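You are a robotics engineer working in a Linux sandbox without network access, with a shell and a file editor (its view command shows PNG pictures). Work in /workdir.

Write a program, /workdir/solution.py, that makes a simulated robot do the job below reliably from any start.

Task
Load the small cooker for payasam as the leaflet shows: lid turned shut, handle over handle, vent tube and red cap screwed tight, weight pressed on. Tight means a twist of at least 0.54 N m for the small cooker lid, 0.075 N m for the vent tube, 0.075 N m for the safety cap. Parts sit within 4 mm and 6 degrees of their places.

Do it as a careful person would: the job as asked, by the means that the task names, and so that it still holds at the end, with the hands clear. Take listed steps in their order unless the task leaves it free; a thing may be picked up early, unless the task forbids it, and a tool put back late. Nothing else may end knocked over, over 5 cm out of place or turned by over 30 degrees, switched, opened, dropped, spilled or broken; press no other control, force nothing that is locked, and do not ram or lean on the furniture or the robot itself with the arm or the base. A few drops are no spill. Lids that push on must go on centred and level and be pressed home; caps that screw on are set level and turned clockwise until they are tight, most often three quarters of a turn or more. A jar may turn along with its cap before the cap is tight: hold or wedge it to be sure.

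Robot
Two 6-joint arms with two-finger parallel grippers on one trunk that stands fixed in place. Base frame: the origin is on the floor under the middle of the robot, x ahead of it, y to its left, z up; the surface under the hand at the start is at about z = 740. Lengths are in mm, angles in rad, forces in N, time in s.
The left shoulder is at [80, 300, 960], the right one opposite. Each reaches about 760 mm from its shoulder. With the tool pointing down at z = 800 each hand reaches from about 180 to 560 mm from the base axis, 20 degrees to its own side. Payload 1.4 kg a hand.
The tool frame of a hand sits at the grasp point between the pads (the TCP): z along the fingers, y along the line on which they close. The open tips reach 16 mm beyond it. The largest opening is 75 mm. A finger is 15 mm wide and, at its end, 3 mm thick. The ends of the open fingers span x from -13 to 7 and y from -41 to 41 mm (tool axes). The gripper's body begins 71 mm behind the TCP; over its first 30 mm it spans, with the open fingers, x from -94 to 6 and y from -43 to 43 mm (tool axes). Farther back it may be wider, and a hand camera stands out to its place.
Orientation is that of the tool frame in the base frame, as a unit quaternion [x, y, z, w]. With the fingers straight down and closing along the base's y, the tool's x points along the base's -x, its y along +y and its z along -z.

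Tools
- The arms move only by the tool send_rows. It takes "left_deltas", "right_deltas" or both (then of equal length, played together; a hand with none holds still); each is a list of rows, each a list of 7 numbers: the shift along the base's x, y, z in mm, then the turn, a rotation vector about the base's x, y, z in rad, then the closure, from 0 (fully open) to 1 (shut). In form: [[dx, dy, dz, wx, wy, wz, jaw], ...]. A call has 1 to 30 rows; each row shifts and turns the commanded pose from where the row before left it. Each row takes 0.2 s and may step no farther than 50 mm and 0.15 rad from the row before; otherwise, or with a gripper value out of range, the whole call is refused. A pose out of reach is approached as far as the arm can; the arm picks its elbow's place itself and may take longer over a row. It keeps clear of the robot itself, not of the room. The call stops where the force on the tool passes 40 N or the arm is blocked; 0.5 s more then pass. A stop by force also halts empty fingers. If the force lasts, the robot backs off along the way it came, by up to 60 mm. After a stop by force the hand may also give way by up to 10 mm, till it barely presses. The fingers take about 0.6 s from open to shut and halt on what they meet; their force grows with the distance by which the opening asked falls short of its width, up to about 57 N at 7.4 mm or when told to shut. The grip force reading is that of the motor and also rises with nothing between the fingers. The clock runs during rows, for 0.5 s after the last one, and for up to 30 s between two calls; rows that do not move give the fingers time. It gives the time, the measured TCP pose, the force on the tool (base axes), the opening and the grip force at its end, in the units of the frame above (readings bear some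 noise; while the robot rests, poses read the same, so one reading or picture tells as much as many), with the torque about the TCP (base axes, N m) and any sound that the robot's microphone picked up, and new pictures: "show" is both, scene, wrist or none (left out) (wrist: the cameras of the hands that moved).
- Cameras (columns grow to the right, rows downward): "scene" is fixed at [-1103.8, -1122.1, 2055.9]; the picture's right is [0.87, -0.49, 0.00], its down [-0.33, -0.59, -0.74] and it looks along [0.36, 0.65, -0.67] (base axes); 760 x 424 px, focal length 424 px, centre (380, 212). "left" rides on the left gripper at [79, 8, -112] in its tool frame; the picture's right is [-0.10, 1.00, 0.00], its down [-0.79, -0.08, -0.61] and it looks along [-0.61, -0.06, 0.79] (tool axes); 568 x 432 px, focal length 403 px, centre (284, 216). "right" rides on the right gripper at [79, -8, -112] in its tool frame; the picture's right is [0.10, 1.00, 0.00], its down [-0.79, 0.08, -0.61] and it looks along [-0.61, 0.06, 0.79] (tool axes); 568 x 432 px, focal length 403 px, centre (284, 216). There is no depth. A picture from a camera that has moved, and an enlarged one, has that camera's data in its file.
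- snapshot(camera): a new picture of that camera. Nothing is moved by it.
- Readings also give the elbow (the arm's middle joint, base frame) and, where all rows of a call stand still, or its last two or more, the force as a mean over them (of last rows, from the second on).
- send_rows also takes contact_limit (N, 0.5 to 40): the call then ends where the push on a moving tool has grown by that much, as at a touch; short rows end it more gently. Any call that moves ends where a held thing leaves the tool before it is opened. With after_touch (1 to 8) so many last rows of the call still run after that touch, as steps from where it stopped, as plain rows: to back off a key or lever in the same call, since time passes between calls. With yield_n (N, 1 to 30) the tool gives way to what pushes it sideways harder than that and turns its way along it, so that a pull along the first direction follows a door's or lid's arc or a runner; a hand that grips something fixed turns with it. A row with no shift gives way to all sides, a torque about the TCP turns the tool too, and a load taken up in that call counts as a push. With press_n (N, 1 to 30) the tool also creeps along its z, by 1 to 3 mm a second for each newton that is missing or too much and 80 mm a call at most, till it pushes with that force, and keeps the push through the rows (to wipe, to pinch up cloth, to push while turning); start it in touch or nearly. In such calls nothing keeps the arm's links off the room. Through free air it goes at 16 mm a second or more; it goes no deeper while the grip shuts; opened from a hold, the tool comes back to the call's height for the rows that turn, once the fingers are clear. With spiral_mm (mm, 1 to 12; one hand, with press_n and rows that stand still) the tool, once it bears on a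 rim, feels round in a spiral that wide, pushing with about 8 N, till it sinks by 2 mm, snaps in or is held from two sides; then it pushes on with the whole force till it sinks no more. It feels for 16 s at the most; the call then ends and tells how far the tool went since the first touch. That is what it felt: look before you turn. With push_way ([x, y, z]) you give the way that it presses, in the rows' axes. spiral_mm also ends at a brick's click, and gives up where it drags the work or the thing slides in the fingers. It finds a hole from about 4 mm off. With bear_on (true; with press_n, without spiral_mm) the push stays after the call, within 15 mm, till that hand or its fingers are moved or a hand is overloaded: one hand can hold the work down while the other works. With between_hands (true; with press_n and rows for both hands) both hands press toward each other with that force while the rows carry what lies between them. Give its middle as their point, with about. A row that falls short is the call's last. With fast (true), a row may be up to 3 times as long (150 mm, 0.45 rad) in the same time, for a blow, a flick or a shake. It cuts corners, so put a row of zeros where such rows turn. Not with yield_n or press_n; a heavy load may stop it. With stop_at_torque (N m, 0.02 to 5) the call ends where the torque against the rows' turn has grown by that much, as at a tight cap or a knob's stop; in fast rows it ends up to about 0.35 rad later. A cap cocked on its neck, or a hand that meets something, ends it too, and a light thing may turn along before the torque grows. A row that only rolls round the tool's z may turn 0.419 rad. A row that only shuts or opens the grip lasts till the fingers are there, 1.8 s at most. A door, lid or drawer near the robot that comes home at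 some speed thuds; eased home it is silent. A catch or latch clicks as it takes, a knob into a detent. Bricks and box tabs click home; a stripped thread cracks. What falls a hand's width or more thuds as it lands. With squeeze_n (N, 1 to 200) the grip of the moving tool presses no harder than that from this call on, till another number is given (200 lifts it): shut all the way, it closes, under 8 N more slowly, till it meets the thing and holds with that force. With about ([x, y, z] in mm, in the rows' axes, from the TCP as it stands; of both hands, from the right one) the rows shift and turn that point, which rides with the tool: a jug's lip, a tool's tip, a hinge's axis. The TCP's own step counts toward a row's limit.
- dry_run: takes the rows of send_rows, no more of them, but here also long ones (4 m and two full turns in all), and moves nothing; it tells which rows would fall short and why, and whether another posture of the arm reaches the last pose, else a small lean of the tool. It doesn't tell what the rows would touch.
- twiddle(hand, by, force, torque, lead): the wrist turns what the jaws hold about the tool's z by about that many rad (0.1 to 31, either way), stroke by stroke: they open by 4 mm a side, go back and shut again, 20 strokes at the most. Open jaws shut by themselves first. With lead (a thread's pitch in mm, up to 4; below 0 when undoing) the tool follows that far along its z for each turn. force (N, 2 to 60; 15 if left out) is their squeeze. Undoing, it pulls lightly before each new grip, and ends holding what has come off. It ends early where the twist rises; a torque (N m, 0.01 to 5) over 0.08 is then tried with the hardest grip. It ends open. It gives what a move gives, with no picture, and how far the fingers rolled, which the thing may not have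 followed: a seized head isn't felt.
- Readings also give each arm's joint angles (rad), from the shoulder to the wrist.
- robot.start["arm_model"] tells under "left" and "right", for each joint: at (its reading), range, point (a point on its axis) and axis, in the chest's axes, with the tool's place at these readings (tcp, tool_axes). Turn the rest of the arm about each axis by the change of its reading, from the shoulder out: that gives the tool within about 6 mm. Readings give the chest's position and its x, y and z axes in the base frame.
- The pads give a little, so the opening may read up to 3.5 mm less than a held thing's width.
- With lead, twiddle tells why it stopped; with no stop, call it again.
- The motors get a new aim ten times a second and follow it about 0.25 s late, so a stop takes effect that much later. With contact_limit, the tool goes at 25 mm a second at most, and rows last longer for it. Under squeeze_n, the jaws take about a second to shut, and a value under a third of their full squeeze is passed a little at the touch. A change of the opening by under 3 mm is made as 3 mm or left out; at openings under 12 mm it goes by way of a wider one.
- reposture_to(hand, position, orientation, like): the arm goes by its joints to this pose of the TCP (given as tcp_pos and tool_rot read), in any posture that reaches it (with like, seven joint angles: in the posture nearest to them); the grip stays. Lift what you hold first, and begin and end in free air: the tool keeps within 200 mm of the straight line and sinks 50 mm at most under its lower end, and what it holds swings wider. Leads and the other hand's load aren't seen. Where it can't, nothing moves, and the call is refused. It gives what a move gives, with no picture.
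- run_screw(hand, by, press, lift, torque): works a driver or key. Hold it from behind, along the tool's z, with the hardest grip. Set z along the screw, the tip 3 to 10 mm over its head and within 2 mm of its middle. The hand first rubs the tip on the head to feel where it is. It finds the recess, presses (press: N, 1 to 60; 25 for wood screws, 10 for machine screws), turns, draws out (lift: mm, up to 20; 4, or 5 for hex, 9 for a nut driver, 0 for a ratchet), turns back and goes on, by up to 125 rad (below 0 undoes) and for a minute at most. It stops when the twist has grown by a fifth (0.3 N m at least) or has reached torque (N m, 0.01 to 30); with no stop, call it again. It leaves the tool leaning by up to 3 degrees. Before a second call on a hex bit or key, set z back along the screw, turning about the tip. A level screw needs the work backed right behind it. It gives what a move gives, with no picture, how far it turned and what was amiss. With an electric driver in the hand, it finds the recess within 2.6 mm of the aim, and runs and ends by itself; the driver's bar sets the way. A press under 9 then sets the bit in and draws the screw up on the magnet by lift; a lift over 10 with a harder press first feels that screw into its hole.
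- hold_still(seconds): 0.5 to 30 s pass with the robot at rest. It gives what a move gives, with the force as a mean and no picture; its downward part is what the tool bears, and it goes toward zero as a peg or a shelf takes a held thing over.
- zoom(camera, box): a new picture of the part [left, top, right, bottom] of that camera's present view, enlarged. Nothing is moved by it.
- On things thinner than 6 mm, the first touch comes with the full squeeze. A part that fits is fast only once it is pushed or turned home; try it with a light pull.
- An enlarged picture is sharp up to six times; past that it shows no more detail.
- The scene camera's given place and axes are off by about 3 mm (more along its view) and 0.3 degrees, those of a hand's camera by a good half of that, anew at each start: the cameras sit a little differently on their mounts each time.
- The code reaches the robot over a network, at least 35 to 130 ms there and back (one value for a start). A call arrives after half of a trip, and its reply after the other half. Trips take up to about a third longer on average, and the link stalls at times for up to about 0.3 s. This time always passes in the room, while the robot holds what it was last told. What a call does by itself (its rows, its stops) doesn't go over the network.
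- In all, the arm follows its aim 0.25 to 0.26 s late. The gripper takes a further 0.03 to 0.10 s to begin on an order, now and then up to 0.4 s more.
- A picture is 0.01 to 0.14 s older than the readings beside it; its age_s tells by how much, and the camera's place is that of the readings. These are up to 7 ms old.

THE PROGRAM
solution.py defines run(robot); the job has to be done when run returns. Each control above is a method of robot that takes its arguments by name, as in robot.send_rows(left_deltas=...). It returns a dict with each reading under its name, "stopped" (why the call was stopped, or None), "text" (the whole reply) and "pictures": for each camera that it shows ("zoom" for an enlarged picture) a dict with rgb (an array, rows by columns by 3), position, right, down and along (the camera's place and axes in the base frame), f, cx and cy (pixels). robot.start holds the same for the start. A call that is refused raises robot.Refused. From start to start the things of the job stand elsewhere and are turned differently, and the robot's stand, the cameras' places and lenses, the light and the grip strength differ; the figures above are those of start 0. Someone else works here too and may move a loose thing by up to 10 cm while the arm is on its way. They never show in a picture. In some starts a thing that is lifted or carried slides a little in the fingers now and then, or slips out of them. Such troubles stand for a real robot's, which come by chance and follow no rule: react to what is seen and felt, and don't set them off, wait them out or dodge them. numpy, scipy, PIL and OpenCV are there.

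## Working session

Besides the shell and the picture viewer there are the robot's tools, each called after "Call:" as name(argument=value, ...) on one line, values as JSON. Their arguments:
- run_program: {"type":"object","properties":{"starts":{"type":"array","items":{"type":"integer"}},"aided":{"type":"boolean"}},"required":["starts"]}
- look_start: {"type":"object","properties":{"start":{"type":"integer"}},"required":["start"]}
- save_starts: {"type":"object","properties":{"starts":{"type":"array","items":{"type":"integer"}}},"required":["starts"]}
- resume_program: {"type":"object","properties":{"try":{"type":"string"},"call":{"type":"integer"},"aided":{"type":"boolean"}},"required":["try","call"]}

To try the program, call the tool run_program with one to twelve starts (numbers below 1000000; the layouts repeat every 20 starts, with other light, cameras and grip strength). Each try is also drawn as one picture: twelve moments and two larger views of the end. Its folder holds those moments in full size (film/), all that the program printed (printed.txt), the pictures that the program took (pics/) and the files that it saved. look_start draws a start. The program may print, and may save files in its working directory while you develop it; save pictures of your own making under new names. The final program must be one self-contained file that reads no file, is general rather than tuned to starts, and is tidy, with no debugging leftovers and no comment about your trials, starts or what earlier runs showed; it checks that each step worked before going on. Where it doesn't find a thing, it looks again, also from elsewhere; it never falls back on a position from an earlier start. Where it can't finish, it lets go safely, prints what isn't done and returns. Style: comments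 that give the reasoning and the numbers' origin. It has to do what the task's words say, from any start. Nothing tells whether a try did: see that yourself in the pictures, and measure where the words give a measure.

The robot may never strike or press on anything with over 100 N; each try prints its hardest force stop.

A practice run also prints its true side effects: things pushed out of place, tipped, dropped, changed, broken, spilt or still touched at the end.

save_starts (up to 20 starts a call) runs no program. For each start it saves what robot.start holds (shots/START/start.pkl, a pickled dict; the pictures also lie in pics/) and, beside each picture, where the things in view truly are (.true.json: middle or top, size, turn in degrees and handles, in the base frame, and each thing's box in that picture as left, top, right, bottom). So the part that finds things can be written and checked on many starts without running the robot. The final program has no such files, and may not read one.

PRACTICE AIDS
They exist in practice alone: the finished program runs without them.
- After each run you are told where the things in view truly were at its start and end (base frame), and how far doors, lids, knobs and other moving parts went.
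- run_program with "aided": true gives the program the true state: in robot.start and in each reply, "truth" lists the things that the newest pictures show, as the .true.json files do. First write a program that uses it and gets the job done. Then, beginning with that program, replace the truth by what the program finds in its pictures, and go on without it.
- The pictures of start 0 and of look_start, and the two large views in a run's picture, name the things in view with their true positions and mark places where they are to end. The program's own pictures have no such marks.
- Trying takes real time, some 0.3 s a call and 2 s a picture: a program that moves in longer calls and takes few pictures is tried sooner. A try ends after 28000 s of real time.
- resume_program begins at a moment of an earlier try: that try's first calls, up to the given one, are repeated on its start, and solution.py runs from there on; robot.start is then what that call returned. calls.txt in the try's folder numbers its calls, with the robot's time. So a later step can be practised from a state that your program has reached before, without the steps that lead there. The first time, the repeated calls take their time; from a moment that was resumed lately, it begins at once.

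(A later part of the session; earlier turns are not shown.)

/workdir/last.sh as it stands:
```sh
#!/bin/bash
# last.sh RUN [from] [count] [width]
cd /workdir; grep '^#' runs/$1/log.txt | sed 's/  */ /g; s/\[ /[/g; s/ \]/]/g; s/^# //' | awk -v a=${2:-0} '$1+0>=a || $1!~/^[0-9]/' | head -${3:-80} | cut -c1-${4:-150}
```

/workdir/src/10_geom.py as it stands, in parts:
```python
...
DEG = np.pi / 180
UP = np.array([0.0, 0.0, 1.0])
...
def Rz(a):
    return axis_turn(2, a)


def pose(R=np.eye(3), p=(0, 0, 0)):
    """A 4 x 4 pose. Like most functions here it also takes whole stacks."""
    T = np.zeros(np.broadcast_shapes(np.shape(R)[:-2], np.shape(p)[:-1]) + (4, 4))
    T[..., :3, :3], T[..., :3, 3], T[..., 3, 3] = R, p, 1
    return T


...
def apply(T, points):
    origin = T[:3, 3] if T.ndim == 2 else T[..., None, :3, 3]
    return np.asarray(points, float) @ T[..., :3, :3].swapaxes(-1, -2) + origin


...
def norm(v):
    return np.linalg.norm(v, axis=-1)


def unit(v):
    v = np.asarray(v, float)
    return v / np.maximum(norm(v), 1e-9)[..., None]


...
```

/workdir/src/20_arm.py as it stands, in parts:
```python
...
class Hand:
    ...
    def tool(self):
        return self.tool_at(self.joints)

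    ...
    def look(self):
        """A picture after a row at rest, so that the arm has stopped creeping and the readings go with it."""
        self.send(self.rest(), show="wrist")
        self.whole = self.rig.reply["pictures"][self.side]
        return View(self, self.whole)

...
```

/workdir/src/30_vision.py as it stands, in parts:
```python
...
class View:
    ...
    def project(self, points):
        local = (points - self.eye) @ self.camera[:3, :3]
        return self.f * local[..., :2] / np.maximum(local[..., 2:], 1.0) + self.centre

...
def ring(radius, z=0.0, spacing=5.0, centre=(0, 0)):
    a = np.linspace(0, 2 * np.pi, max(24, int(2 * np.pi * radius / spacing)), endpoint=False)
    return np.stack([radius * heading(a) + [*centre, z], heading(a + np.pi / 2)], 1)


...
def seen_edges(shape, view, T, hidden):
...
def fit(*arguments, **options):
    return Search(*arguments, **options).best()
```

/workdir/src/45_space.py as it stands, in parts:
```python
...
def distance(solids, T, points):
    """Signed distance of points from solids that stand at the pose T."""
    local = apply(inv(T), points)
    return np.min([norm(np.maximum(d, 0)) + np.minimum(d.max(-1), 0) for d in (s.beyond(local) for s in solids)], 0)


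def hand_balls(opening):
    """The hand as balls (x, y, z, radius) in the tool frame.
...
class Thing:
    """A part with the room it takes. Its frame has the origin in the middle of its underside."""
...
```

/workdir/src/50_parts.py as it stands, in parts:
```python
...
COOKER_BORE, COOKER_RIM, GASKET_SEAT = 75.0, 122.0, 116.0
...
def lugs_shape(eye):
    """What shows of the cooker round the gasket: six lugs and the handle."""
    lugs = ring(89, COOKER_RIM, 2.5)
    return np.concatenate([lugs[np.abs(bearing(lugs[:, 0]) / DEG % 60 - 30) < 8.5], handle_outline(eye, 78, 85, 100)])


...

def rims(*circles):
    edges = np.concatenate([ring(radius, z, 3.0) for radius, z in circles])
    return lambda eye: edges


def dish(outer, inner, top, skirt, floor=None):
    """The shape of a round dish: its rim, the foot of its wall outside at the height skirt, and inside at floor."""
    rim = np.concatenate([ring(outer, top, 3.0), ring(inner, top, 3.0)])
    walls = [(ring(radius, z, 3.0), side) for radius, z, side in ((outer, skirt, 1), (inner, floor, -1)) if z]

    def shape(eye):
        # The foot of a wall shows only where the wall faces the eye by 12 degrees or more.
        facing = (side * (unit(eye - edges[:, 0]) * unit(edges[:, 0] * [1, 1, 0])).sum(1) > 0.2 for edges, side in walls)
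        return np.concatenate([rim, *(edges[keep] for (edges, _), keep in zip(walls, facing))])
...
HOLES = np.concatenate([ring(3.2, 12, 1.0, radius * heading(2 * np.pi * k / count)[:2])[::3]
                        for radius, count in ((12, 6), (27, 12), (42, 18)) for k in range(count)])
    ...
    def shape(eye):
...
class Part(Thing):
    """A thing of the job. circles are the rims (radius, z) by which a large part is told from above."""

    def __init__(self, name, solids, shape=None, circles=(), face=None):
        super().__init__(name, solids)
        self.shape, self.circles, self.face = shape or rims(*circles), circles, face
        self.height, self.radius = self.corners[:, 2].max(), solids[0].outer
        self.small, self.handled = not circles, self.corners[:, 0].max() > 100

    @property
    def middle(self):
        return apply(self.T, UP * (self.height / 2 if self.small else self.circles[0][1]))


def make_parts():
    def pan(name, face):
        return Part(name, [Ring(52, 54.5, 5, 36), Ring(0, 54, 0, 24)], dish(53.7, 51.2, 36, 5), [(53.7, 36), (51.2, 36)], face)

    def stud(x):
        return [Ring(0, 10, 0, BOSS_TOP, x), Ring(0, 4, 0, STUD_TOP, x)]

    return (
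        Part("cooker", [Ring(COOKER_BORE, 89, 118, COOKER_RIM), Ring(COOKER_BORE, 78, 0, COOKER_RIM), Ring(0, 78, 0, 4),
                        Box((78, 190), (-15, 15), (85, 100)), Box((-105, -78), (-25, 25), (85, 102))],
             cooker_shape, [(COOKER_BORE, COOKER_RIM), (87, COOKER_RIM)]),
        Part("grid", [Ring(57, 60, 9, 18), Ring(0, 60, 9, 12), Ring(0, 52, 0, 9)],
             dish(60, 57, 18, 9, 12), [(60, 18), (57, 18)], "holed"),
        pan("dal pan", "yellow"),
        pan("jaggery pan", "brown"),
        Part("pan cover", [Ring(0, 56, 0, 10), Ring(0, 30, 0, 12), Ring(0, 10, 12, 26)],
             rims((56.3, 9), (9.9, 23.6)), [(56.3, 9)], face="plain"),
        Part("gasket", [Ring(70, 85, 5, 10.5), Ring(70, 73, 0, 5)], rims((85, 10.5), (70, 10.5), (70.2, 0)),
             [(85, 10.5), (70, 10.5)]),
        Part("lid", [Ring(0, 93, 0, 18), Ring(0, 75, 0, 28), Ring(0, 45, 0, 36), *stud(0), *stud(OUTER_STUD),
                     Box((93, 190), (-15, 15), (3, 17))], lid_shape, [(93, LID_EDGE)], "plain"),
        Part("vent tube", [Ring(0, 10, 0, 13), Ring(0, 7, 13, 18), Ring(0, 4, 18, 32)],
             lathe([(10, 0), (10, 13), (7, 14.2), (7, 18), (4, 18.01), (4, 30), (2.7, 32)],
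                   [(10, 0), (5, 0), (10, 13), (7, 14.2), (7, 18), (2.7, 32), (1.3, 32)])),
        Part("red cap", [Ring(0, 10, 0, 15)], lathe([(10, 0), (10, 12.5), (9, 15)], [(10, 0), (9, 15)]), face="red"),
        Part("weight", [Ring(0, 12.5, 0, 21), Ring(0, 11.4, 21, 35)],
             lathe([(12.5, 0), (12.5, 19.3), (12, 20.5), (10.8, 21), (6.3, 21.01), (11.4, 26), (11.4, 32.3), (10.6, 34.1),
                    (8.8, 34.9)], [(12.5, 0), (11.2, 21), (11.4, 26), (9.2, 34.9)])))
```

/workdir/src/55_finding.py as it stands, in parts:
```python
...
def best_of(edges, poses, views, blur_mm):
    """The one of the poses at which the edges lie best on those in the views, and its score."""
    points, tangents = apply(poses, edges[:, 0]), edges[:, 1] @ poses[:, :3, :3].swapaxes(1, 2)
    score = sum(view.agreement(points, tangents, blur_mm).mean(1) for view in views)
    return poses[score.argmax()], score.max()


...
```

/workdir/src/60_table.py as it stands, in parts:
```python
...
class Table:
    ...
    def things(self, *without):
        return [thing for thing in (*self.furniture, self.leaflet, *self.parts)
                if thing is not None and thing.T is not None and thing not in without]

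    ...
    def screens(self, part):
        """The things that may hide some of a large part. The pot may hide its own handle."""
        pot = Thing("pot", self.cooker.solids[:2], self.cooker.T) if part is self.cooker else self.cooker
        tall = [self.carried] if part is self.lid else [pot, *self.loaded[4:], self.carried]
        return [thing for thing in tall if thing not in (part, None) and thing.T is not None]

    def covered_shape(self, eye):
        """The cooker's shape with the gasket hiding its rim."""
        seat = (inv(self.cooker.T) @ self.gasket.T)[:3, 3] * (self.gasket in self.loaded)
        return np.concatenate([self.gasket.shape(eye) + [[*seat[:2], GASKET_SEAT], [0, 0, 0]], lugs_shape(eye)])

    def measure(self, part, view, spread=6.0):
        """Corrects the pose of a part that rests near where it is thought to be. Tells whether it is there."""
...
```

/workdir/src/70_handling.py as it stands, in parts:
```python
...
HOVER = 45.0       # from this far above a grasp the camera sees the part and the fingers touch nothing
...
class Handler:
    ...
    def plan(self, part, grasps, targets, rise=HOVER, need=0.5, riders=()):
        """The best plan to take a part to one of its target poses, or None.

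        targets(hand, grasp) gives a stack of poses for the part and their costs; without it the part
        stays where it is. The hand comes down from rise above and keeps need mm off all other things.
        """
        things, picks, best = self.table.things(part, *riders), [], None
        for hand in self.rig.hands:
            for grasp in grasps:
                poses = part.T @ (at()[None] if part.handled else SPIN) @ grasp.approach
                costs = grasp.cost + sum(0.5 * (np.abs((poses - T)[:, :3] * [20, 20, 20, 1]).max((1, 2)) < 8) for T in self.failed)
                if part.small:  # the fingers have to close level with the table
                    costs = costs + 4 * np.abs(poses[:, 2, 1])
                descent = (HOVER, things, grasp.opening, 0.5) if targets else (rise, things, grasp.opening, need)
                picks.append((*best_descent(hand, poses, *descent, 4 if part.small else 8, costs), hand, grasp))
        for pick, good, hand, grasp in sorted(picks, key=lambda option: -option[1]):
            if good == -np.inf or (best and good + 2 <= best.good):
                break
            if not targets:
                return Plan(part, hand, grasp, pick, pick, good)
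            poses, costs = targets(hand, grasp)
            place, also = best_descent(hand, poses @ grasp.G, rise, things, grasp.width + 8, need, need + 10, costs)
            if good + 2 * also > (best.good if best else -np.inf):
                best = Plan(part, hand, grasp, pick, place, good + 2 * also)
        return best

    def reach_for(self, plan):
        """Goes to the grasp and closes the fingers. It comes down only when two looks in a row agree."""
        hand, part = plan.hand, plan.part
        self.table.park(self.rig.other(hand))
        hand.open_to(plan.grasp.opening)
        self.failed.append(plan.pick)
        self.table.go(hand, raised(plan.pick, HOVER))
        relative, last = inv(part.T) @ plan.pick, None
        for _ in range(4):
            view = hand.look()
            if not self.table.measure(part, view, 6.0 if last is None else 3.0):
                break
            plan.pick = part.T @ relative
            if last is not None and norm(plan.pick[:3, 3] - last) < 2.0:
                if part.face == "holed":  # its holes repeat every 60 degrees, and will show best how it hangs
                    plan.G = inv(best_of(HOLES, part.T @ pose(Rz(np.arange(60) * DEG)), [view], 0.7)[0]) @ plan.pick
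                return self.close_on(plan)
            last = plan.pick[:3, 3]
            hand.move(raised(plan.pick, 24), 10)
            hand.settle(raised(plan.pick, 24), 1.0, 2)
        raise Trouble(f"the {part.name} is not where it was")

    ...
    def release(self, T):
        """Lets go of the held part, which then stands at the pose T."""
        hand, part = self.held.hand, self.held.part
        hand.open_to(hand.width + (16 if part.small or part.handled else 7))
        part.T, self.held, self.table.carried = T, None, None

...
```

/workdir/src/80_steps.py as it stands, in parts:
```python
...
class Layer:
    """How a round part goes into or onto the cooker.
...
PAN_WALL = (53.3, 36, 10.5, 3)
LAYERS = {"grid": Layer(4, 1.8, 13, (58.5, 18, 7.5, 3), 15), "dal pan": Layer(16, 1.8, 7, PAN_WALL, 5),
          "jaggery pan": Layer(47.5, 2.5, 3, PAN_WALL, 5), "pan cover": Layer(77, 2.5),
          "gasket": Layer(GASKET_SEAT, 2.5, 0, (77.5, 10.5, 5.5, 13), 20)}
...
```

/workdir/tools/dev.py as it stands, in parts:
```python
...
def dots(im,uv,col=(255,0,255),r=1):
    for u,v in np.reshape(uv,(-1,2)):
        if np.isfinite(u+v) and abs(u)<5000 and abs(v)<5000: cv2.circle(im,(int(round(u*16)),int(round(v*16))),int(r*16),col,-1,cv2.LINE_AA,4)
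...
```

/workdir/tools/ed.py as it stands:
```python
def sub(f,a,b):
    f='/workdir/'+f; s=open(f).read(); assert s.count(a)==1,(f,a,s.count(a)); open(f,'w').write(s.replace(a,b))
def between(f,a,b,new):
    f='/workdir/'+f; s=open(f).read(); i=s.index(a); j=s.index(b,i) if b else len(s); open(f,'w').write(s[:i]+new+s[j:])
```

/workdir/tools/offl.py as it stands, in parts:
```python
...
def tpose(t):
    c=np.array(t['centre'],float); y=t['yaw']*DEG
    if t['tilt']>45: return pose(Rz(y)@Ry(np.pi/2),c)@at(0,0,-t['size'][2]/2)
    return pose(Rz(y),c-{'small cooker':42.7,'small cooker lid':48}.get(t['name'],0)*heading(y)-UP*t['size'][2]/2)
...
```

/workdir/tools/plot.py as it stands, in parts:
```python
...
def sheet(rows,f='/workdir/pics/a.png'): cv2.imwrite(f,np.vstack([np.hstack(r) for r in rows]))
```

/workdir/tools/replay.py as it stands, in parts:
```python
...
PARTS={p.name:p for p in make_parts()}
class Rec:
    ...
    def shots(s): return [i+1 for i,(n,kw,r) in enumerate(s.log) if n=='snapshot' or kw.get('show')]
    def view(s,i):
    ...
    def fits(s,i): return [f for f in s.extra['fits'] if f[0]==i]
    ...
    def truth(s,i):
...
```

```bash
cd /workdir; for s in 0 1 5; do echo == $s; ./last.sh 034_start$s 0 2000 170 | grep -E "LAND|TROUBLE|REL" | sed -E 's/ w[0-9.]+ f[-0-9.]+//; s/jaggery pan/jag/; s/pan cover/cov/; s/dal pan/dal/; s/ True//; s/^[0-9]+ REL/ /; s/ s0/ /g'| awk '/^ /{printf "%s |", $0; next}{print "\n" $0}' | sed -E 's/\| +[a-z]+ /| /g' | cut -c1-260; done
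```

```text
== 0

92 TROUBLE the grid does not hang in the fingers as it should

123 TROUBLE the grid does not hang in the fingers as it should
  grid peek [-0.4 -0.2 0.7] tilt17/17 .78 .79 .31 | 40 [-1.2 -1.1 0.6] tilt17/17 .31 .79 .67 | 20 [-0.7 -0.7 0.3] tilt17/17 .67 .78 .57 | 0 [-0.8 -0.7 0.9] tilt17/17 .57 .78 .58 | -20 [-0.9 -0.4 0.1] tilt17/17 .58 .79 .51 |
174 LAND grid tilt17/17 est[-0. -0.7 18.7] true[-0.7 -0.3 18.4] final[1.3 -0.9 4.] t0 seen[1. -0.7 4.4]
  dal peek [-0.6 -0.5 0.6] tilt7/6 .85 .78 .74 | 40 [-2.2 -0.8 0.7] tilt7/6 .76 .59 .30 | 20 [1.3 1. 1.3] tilt6/6 .30 .75 .51 | 0 [-0.4 0.9 1.1] tilt6/6 .51 .78 .52 | -20 False [-0.1 -0.8 0.4] tilt6/6 .52 .61 .44 |
217 LAND dal tilt7/6 est[0.9 -0.3 20.3] true[-0.1 -0.1 21.1] final[4. 1.4 16.] t0 seen[3.5 0.5 17.1]
  jag peek [-1.1 0.6 1.2] tilt2/2 .77 .82 .36 | 40 [-3. -0.2 1.3] tilt2/2 .88 .61 .31 | 20 [-1.6 -0.2 0.7] tilt2/2 .31 .86 .59 | 0 [-1.6 -0.1 1.1] tilt2/2 .77 .57 .35 | -20 [-0.7 0.5 1.1] tilt2/2 .35 .69 .57 |
260 LAND jag tilt2/1 est[2.4 -0.4 48.] true[2.3 -0.4 48.] final[2.9 -0.4 47.] t0 seen[3. -0.3 48.5]
  cov peek [-0.7 -0.7 0.3] tilt0/0 .73 .57 .31 | 40 [-0.6 0.1 0.3] tilt0/0 .80 .64 .33 | 20 [-0.5 0.5 0.5] tilt0/0 .33 .62 .56 | 0 False [0.9 -0.2 -0.2] tilt0/0 .56 .80 .40 | -20 [0.7 0.5 0.6] tilt0/0 .84 .52 .31 |
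308 LAND cov tilt1/0 est[-2. -0.3 76.2] true[-0.8 -0.3 76.] final[-1.1 0.6 76.] t0 seen[-1. 0.2 77.4]

329 TROUBLE the cooker is not where it was
  gasket peek [1.5 1.5 -1.] tilt0/0 .62 .60 .69 | 40 [0.7 -0.3 -1.9] tilt1/0 .64 .62 .45 | 20 False [0.6 1.2 -0.6] tilt0/1 .57 .85 .46 |
377 LAND gasket tilt1/0 est[0.2 -1.1 120.1] true[1.3 -2.9 122.5] final[2.2 -2.5 119.5] t3 seen[-1.3 -2.5 125.4]
== 1

66 TROUBLE the fingers met something beside the cooker
  grid peek [0.3 1.8 1.] tilt22/22 .76 .78 .90 | 40 [0.9 0.3 0.9] tilt22/22 .90 .78 .67 | 20 [-2.2 -0.3 0.5] tilt22/22 .76 .68 .38 | 0 [0.6 -0. 0.2] tilt22/22 .38 .75 .71 | -20 [1.2 0.1 0.3] tilt22/22 .71 .73 .62 |
137 LAND grid tilt22/22 est[0.2 -0.5 22.7] true[2.2 -2.1 22.7] final[3.6 -3.1 4.] t0 seen[3.1 -2.4 4.6]
  dal peek [-1.6 1.3 -0.1] tilt7/6 .66 .53 .70 | 40 [-1.5 0. -0.1] tilt7/6 .70 .56 .45 | 20 [-0.6 -0.3 -0.4] tilt7/7 .55 .58 .34 | 0 [-0.8 -0.1 0.] tilt7/7 .34 .56 .72 | -20 [-0.4 0.3 0.] tilt7/6 .72 .49 .58 |
190 LAND dal tilt6/6 est[2.5 -0.1 20.6] true[6.5 -0.5 22.1] final[6.7 0.5 16.] t1 seen[6.4 0.7 18.2]
  jag peek [0.3 1.2 0.2] tilt3/3 .76 .60 .78 | 40 False [0.3 1.6 0.4] tilt3/3 .78 .67 .43 | 20 False [-0.8 2.3 -0.4] tilt2/2 .43 .65 .37 | 0 [-0.8 -0.1 0.7] tilt3/2 .58 .68 .40 | -20 [1.1 -0. -0.7] tilt3/2 .40 .54 .67 |
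237 LAND jag tilt3/2 est[3.3 -1.9 48.2] true[6.4 -1.3 50.] final[7.2 -1.3 47.] t1 seen[6.8 -1.4 48.3]
  cov peek [-0.2 -0.7 -0.] tilt0/0 .62 .81 .47 | 40 [-0.5 -0.5 -0.3] tilt1/0 .47 .83 .72 | 20 [-0.3 -0.3 -0.3] tilt1/0 .81 .64 .33 | 0 [-0.1 0. -0.4] tilt0/0 .82 .54 .32 | -20 [0.2 0.2 -0.4] tilt1/0 .77 .43 .31 |
288 LAND cov tilt0/0 est[3.2 -2.8 76.8] true[4.7 -3.5 78.] final[4.8 -3.5 77.] t1 seen[5. -3.6 76.9]

306 TROUBLE the gasket does not hang in the fingers as it should

334 TROUBLE the gasket does not hang in the fingers as it should

362 TROUBLE the gasket does not hang in the fingers as it should
  gasket peek [1.1 1. 0.4] tilt0/0 .58 .63 .85 |
399 TROUBLE the gasket does not hang in the fingers as it should
  gasket 20 [-0.5 -0.5 -1.] tilt1/0 .64 .83 .49 |
411 LAND gasket tilt0/0 est[0.1 0.2 118.1] true[2.1 -0.9 118.5] final[0.8 -0.4 115.5] t0 seen[1. -1.1 116.1]
== 5

96 TROUBLE the grid does not hang in the fingers as it should
  grid peek [0.3 0.9 1.8] tilt22/22 .74 .82 .33 | 40 [-1.6 0.3 1.4] tilt22/22 .61 .57 .30 | 20 [-1.1 0.2 0.9] tilt22/22 .30 .59 .67 | 0 [1.6 -0.5 0.5] tilt22/22 .59 .68 .30 | -20 [1. -0.1 0.5] tilt22/22 .30 .62 .64 |
153 LAND grid tilt22/22 est[0.1 -1. 22.9] true[-0.8 -4.2 22.7] final[1.8 -2.1 4.] t0 seen[1.7 -2.7 4.3]
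  dal peek [0.3 0.6 1.] tilt7/7 .90 .76 .70 | 40 [-0.6 0.4 0.7] tilt7/7 .70 .84 .49 | 20 [0.4 -0.3 0.6] tilt7/7 .86 .56 .32 | 0 [0.4 -0.8 0.2] tilt7/7 .32 .77 .47 | -20 False [1.1 -0.3 0.5] tilt7/7 .47 .64 .33 |
203 LAND dal tilt7/7 est[1. 0.4 21.8] true[1.4 1.8 22.1] final[2.2 1.7 16.] t0 seen[3.4 2.6 13.6]

221 TROUBLE the jag slipped out of the fingers
  jag peek [-0.2 1.7 -0.3] tilt4/4 .85 .76 .74 | 40 [-0.8 -0.2 -0.2] tilt4/4 .74 .85 .47 | 20 [-0.3 -0.2 0.2] tilt4/4 .47 .77 .54 | 0 [-0. 0.8 -0.1] tilt4/4 .54 .86 .54 | -20 [1.1 -0.9 0.4] tilt4/4 .54 .69 .41 |
273 LAND jag tilt4/4 est[2. 1.1 50.4] true[1.5 2.7 51.] final[1.6 0.7 47.] t0 seen[2.5 0.8 48.]
  cov peek [-0.6 0.9 1.4] tilt2/0 .60 .54 .30 | 40 [0.1 0.3 1.] tilt1/0 .70 .66 .31 | 20 [-0.3 1.1 1.2] tilt1/0 .31 .77 .61 | 0 [0.1 0.4 1.1] tilt0/0 .61 .76 .50 | -20 [0.3 0.7 2.5] tilt0/0 .50 .86 .50 |
319 LAND cov tilt1/0 est[-0.5 -0.5 77.9] true[0.5 -1.5 76.] final[1.6 -0.8 76.] t0 seen[1.2 -1.3 77.2]
  gasket peek [-0.7 0.2 1.] tilt2/2 .48 .70 .67 | 40 [-0.1 -0.6 0.5] tilt2/2 .67 .65 .56 | 20 [-0.5 0.5 0.8] tilt2/2 .67 .92 .47 |
363 LAND gasket tilt1/1 est[0.5 0.3 116.4] true[-0.8 -0. 117.5] final[-0.6 -0. 115.5] t0 seen[-0.7 0.5 115.7]
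```

```bash
cd /workdir && cat > /tmp/t5.py <<'E'
import sys; sys.path.insert(0,'/workdir/tools')
from replay import *
for run in sys.argv[1:]:
    r=Rec(run); last=None; o=[]
    for c in r.shots():
        t=r.truth(c).get('small cooker')
        if t:
            p=np.r_[tpose(t)[:2,3],t['yaw']]
            if last is not None and np.abs(p-last).max()>1.1: o.append(f'{c}:{(p-last).round().astype(int).tolist()}')
            last=p
    print(run,*o)
E
python3 /tmp/t5.py 034_start0 034_start1 034_start5; for s in 0 1 5; do ./last.sh 034_start$s 0 2000 150 | grep -E "plan (grid|dal|jag)" | sed 's/pick.*place/place/' | uniq -f1; done; grep -E "^(17[7-9]|18[0-9]) " runs/034_start1/log.txt | sed -E "s/send_rows right \{'right_deltas'//; s/ M\[[^]]*\]//" | cut -c1-130; ./last.sh 034_start0 205 8 100; ./last.sh 034_start1 60 5 120
```

```text
034_start0 73:[-90, 33, -40] 217:[-2, 1, -1]
034_start1 89:[-170, 40, 320]
034_start5 79:[-94, 39, 140]
78 plan grid right 1.94 place[350. -100. 795.] z[0.34 0.21 -0.92] w3
109 plan grid right 1.94 place[333. -103. 795.] z[0.25 0.32 -0.92] w3
138 plan grid right 1.94 place[318. -111. 795.] z[0.13 0.38 -0.92] w3
180 plan dal pan right 2.06 place[320. -113. 811.] z[0.19 0.31 -0.93] w3
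223 plan jaggery pan right 2.45 place[297. -138. 835.] z[0.01 0.35 -0.94] w3
94 plan grid left 1.39 place[415. -117. 795.] z[0.39 -0.26 -0.88] w3
143 plan dal pan right 2.22 place[413. -119. 811.] z[0.27 -0.24 -0.93] w3
196 plan jaggery pan right 2.62 place[396. -100. 835.] z[0.32 -0.13 -0.94] w3
83 plan grid left 1.94 place[373. -45. 795.] z[0.4 -0.06 -0.92] w3
111 plan grid left 1.94 place[380. -51. 795.] z[0.38 -0.13 -0.92] w3
160 plan dal pan right 2.18 place[372. -115. 811.] z[0.34 0.13 -0.93] w3
210 plan jaggery pan right 2.49 place[380. -112. 835.] z[0.26 0.23 -0.94] w3
230 plan jaggery pan right 2.49 place[378. -112. 835.] z[0.26 0.23 -0.94] w3
177 t358.4 : 2} p[403.3, -116.9, 850.1] F[1.4, 1.0, -1.4] w2.4 g51.8  
178 t359.2 : 1, 'show': 'wrist'} p[403.2, -116.9, 850.1] F[1.8, 0.3, -2.5] w2.4 g52.1  
179 t361.9 : 4, 'contact_limit': 10} p[402.8, -117.0, 830.3] F[-0.2, 0.0, -1.6] w2.4 g51.5  
180 t363.5 : 5, 'contact_limit': 10} p[403.9, -117.4, 815.6] F[-0.2, -0.6, -1.3] w2.4 g52.0  
181 t364.9 : 4, 'contact_limit': 10} p[402.5, -117.2, 810.5] F[-0.3, 0.6, -0.8] w2.4 g51.7  
182 t366.4 : 4, 'contact_limit': 10} p[402.6, -118.0, 805.3] F[-0.1, 0.9, 0.6] w2.4 g52.0  
183 t367.2 : 1, 'show': 'wrist'} p[402.6, -118.0, 805.3] F[0.2, 0.5, 0.5] w2.4 g52.2  
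184 t368.3 : 1} p[403.1, -117.8, 804.8] F[-1.7, -0.4, -0.3] w8.8 g0.1  
185 t369.9 : 5} p[402.2, -115.8, 816.8] F[0.9, -0.3, -0.9] w8.8 g0.0  
186 t373.0 : 12} p[403.6, -115.8, 938.2] F[0.9, -1.0, -0.3] w8.8 g0.0  
187 t374.2 : 1} p[404.2, -116.2, 939.9] F[-1.4, -0.3, -1.2] w74.9 g0.0  
188 t380.9 : 30} p[327.5, -136.5, 984.6] F[1.6, 1.1, 0.4] w74.9 g0.0  
189 t384.5 : 15} p[329.9, -108.5, 1004.3] F[0.9, 0.3, -0.9] w74.9 g0.0  
206 fit regard dal pan r s0.61 n79 d[0.54 0.04 0.08] tilt6.2 err[0.44 -0.29 0.55]
206 fit measure cooker r s0.44 n58 d[1.19 -0.53 -0.37] tilt0.0 err[2.5 -1.56 -0.37]
206 REL dal pan -20 False [-0.1 -0.8 0.4] tilt6/6 s0.52 s0.61 s0.44
210 lower 0.4 [-0.2 -1. 0.3]
217 fit measure cooker r s0.83 n206 d[-2.71 -0.28 0.63] tilt0.0 err[1.09 -2.74 0.63]
217 fit inspect dal pan r s0.59 n131 d[2.73 -2.23 1.14] tilt0.2 err[0.04 -2.99 1.14]
217 inspect dal pan True [2.73 -2.23 17.14] TRUE[3.77 -1.99 16.] y77 t0
217 LAND dal pan tilt7/6 w3.1 f-0.3 est[0.9 -0.3 20.3] true[-0.1 -0.1 21.1] final[4. 1.4 16.] t0 see
63 fit measure cooker r s0.72 n67 d[0.53 -0.5 -0.26] tilt0.0 err[4.18 0.99 -0.26]
63 fit measure covered_shape r s0.51 n56 d[0.93 -0.19 0.75] tilt0.0 
66 lower 4.9 [-2.1 0.7 6.4]
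66 TROUBLE the fingers met something beside the cooker
70 fit measure cooker r s0.70 n180 d[-0.87 -2.14 0.31] tilt0.0 err[3.31 -1.15 0.31]
```

```bash
cd /workdir && ./last.sh 034_start0 88 4 120; ./last.sh 034_start1 302 6 120; ./last.sh 034_start0 326 5 120;  python3 - <<'E'
import sys; sys.path.insert(0,'/workdir/tools')
from replay import *
ims=[]
for run,c in (('034_start0',92),('034_start5',96),('034_start1',306),('034_start0',329)):
    r=Rec(run); v=r.view(c); k=2; im=cv2.resize(u8(v),None,fx=k,fy=k,interpolation=cv2.INTER_CUBIC)
    for f,col in zip(r.fits(c),[(255,0,255),(0,255,255),(255,255,0),(255,0,0)]):
        if f[1] in PARTS:
            sh=PARTS[f[1]].shape
            dots(im,(v.project(seen_edges((lambda e:np.concatenate([sh(e),HOLES])) if f[1]=='grid' else sh,v,f[2],None)[0])+.5)*k-.5,col,1.5)
    ims.append(np.ascontiguousarray(im[::-1,::-1]))
sheet(ims,2,'a',0.45,flip=False)
E
```

```text
89 lower 1.0 [1.2 2.6 5.6]
90 grip 2.1 [-1. -0.8 6.4]
92 fit regard grid r s0.25 n108 d[1.73 2.73 -1.] tilt7.0 err[-7.11 -1.78 6.07]
92 fit regard grid r s0.29 n122 d[19.5 0.61 16.76] tilt29.5 err[10.66 -3.91 23.83]
303 lower 0.6 [1.4 -0.9 0.8]
304 grip 12.9 [2. -1.7 1.8]
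306 fit regard gasket r s0.35 n55 d[-0.55 1.66 -1.96] tilt4.9 err[4.07 2.71 -1.92]
306 fit regard gasket r s0.28 n44 d[-1.1 2.19 -0.93] tilt5.4 err[3.52 3.25 -0.89]
306 TROUBLE the gasket does not hang in the fingers as it should
311 lower 1.0 [-2.6 2. 2.3]
327 fit regard gasket r s0.57 n74 d[-0.32 -1.83 -1.59] tilt0.2 err[4.39 -0.82 -0.63]
329 fit regard gasket r s0.60 n78 d[0.2 0.08 -0.05] tilt0.6 err[2.05 -2.48 -0.96]
329 fit measure cooker r s0.65 n140 d[0.03 -0.2 -1.12] tilt0.0 err[1.55 -2.66 -1.12]
329 TROUBLE the cooker is not where it was
334 lower 1.5 [1.1 -2.6 2.8]
```

View /workdir/pics/a.png

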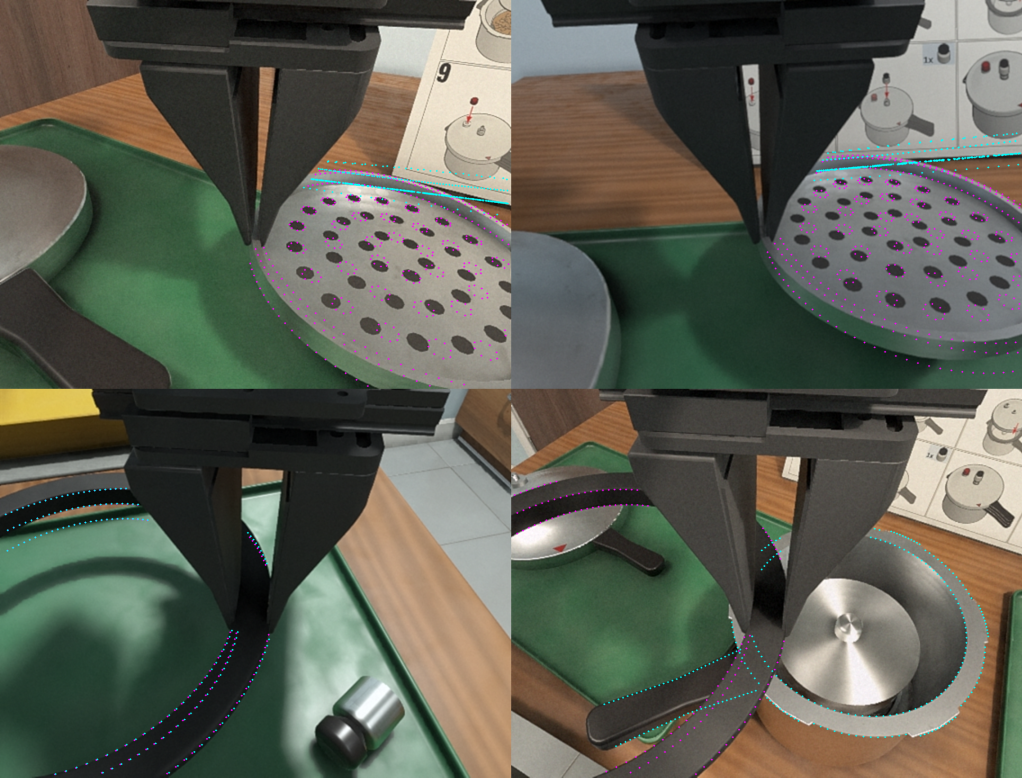

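```bash
cd /workdir && python3 - <<'E'
import sys; sys.path.insert(0,'/workdir/tools')
from replay import *
ims=[]
for run,c in (('034_start0',211),('034_start1',183),('034_start5',197),('034_start1',230)):
    r=Rec(run); c=min(r.shots(),key=lambda x:abs(x-c)); r.view(r.shots()[r.shots().index(c)-1]); v=r.view(c); k=2; im=cv2.resize(u8(v),None,fx=k,fy=k,interpolation=cv2.INTER_CUBIC)
    C=[f for f in r.extra['fits'] if f[1]=='cooker' and f[0]<c][-1][2]
    dots(im,(v.project(seen_edges(cooker_shape,v,C,None)[0])+.5)*k-.5,(0,255,255),1.5)
    B=hand_balls(3); d=distance(PARTS['cooker'].solids,C,apply(v.tool,B[:,:3]))-B[:,3]; print(run,c,d.min().round(1),B[d.argmin()].round())
    ims.append(np.ascontiguousarray(im[::-1,::-1]))
sheet(ims,2,'a',0.45,flip=False)
E
```

```text
034_start0 211 4.9 [  6.  23. -55.   0.]
034_start1 183 9.2 [  6.  23. -55.   0.]
034_start5 196 5.4 [  6. -23. -55.   0.]
034_start1 230 10.5 [  6.  18. -39.   0.]
```

View /workdir/pics/a.png

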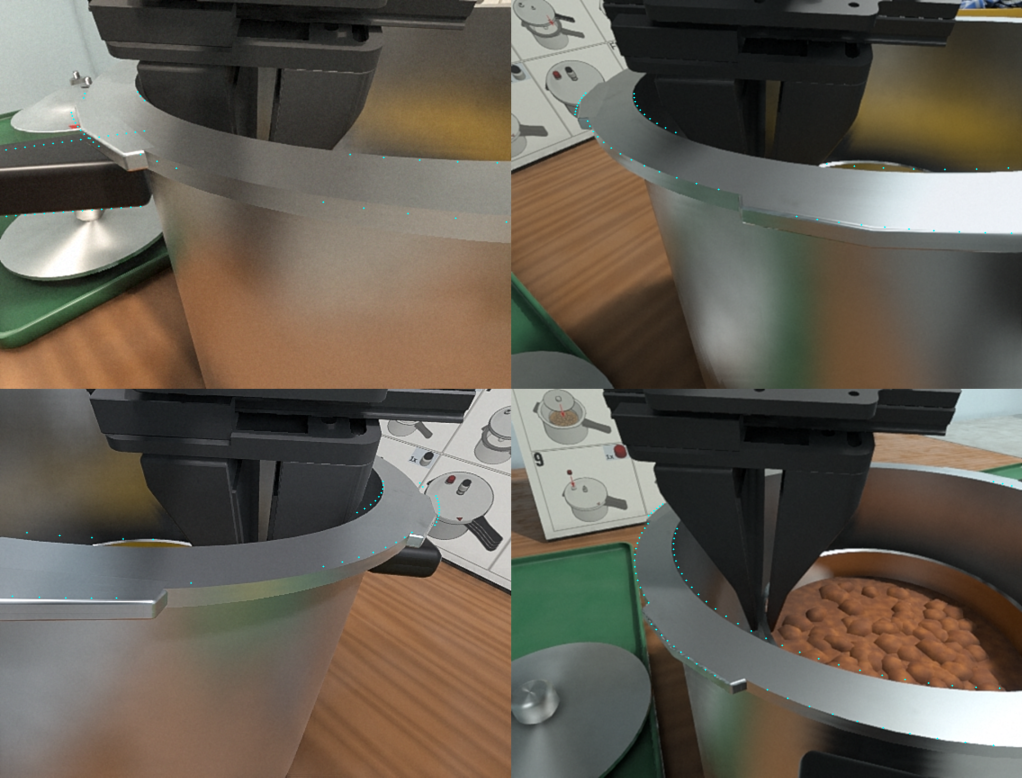

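```bash
cd /workdir && python3 - <<'E'
import sys; sys.path.insert(0,'tools')
from ed import *
between('src/50_parts.py','def rims(','HOLES =','''def rims(*circles):
    """The shape made of circles (radius, z, side) round the axis.

    With side 0 a circle shows all round; with 1 only where its outside faces the eye, with -1 where its inside does.
    """
    rings = [ring(radius, z, 3.0) for radius, z, _ in circles]
    edges, sides = np.concatenate(rings), np.repeat([side for *_, side in circles], [len(points) for points in rings])
    outward = unit(edges[:, 0] * [1, 1, 0])
    return lambda eye: edges[sides * (unit(eye - edges[:, 0]) * outward).sum(1) >= 0]


''')
sub('src/50_parts.py','dish(53.7, 51.2, 36, 5), [(53.7','rims((53.7, 36, 0), (51.2, 36, 0), (54.2, 5, 1)),\n                    [(53.7')
sub('src/50_parts.py','dish(60, 57, 18, 9, 12)','rims((60, 18, 0), (57, 18, 0), (60, 9, 1), (57, 12, -1))')
sub('src/50_parts.py','rims((56.3, 9), (9.9, 23.6))','rims((56.3, 9, 0), (9.9, 23.6, 0))')
sub('src/50_parts.py',' rims((85, 10.5), (70, 10.5), (70.2, 0)),\n             [(85','\n             rims((85, 10.5, -1), (85, 6, 1), (70, 10.5, 1), (70.2, 0, -1)), [(85')
sub('src/50_parts.py','shape=None, circles=()','shape, circles=()')
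sub('src/50_parts.py','shape or rims(*circles)','shape')
sub('src/50_parts.py','''

def make_parts''','''
    @property
    def body(self):
        """The part without its handles."""
        return Thing(self.name, [solid for solid in self.solids if isinstance(solid, Ring)], self.T)


def make_parts''')
sub('src/60_table.py','''        pot = Thing("pot", self.cooker.solids[:2], self.cooker.T) if part is self.cooker else self.cooker
''','''        pot = self.cooker.body if part is self.cooker else self.cooker
''')
sub('src/60_table.py','''        seat = (inv(self.cooker.T) @ self.gasket.T)[:3, 3] * (self.gasket in self.loaded)
        return np.concatenate([self.gasket.shape(eye) + [[*seat[:2], GASKET_SEAT], [0, 0, 0]], lugs_shape(eye)])''',
'''        off = apply(inv(self.cooker.T), self.gasket.place)[:2] if self.gasket in self.loaded else (0, 0)
        seat = np.array([*off, GASKET_SEAT])
        return np.concatenate([self.gasket.shape(eye - seat) + [seat, np.zeros(3)], lugs_shape(eye)])''')
sub('src/70_handling.py','''                if part.face == "holed":  # its holes repeat every 60 degrees, and will show best how it hangs
                    plan.G = inv(best_of(HOLES, part.T @ pose(Rz(np.arange(60) * DEG)), [view], 0.7)[0]) @ plan.pick
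''','')
sub('src/70_handling.py','''            view = hand.look()
            if not self.table.measure(part, view, 6.0 if last is None else 3.0):''','''            if not self.table.measure(part, hand.look(), 6.0 if last is None else 3.0):''')
sub('src/70_handling.py','''        things, picks, best = self.table.things(part, *riders), [], None
''','''        things, picks, best = self.table.things(part, *riders), [], None
        own = [thing.body for thing in (part, *riders)] if part.handled else []
''')
sub('src/70_handling.py','(HOVER, things, grasp.opening, 0.5) if targets','(HOVER, things + own, grasp.opening, 0.5) if targets')
sub('src/70_handling.py','(16 if part.small or part.handled else 7)','(16 if part.small or part.handled else 6)')
sub('src/80_steps.py','Layer(4, 1.8, 13, (58.5, 18, 7.5, 3), 15), "dal pan": Layer(16, 1.8, 7, PAN_WALL, 5)','Layer(4, 1.8, 13, (58.5, 18, 7.5, 3), 15, 5), "dal pan": Layer(16, 1.8, 9, PAN_WALL, 5, 9)')
sub('src/80_steps.py','Layer(47.5, 2.5, 3, PAN_WALL, 5)','Layer(47, 2.5, 3, PAN_WALL, 5)')
sub('src/80_steps.py','Layer(77, 2.5)','Layer(76.5, 2.5)')
E
cat > /tmp/t6.py <<'E'
import sys; sys.path.insert(0,'/workdir/tools')
from replay import *
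g=PARTS['grid']; full=lambda e:np.concatenate([g.shape(e),HOLES]); import time
for run in ('032_start0','032_start1','032_start3','032_start5','034_start0','034_start1','034_start5'):
    r=Rec(run); seen=set(); out=[]
    for f in r.extra['fits']:
        if f[1]!='grid' or f[0] in seen or r.log[f[0]-1][2][r.side(f[0])+'_gripper_width']>5 or len(seen)>2: continue
        seen.add(f[0]); v=r.view(f[0]); t=r.truth(f[0])['cooker grid']; tip=apply(v.tool,UP*12)
        side=np.sign((f[3][:3,3]-tip)@v.tool[:3,1]); guess=f[3]
        o=[]
        for sh,tu in (((3,3,2),(5,5,3)),((1.5,1.5,1.5),(6,6,6))):
            A=fit(g.shape,[v],guess,sh,tu,tip); T,sc=best_of(HOLES,A.T@pose(Rz(np.arange(60)*DEG)),[v],1.0)
            B=fit(full,[v],T,(1,1,1),(1,1,1),tip); o.append(f's{A.support:.2f}>{B.support:.2f} d{norm(A.place-B.place):.1f}')
        out.append(f'{f[0]} '+' / '.join(o))
    print(run[-8:],' | '.join(out))
E
python3 /tmp/t6.py
```

```text
2_start0 89 s0.39>0.19 d1.2 / s0.44>0.20 d1.5 | 92 s0.34>0.19 d1.2 / s0.36>0.74 d4.9
2_start1 95 s0.41>0.74 d1.0 / s0.37>0.74 d1.0
2_start3 96 s0.43>0.69 d2.0 / s0.46>0.73 d1.8 | 98 s0.53>0.76 d0.5 / s0.52>0.75 d0.3
2_start5 97 s0.49>0.73 d0.5 / s0.41>0.71 d1.3 | 100 s0.43>0.73 d0.8 / s0.41>0.73 d1.0
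4_start0 92 s0.45>0.79 d1.2 / s0.41>0.79 d2.5 | 123 s0.43>0.46 d3.3 / s0.44>0.60 d4.6 | 150 s0.35>0.76 d2.9 / s0.36>0.77 d2.6
4_start1 107 s0.43>0.74 d1.2 / s0.48>0.76 d0.3 | 110 s0.57>0.77 d0.7 / s0.59>0.75 d0.7 | 115 s0.50>0.79 d1.5 / s0.50>0.77 d1.2
4_start5 96 s0.50>0.72 d0.7 / s0.42>0.73 d0.6 | 124 s0.52>0.73 d0.8 / s0.51>0.73 d0.6 | 127 s0.41>0.74 d0.5 / s0.44>0.74 d0.8
```

```bash
cd /workdir && ls && wc -l src/*.py && cat mk.sh && ls runs | tail -20
```

```text
__pycache__
exp
last.sh
mk.sh
pics
runs
shots
solution.py
src
start0
tab.py
tools
   128 src/10_geom.py
   205 src/20_arm.py
   229 src/30_vision.py
   110 src/40_calib.py
   188 src/45_space.py
   127 src/50_parts.py
   174 src/55_finding.py
   217 src/60_table.py
   335 src/70_handling.py
   472 src/80_steps.py
    32 src/90_run.py
  2217 total
#!/bin/bash
cd /workdir; cat src/*.py exp/logger.py exp/trace.py "$@" > solution.py; python3 -m py_compile solution.py
027_start0
027_start1
028_start0
028_start1
028_start2
029_start0
029_start1
029_start2
030_start0
030_start1
031_start0
031_start2
032_start0
032_start1
032_start3
032_start5
033_start3
034_start0
034_start1
034_start5
```

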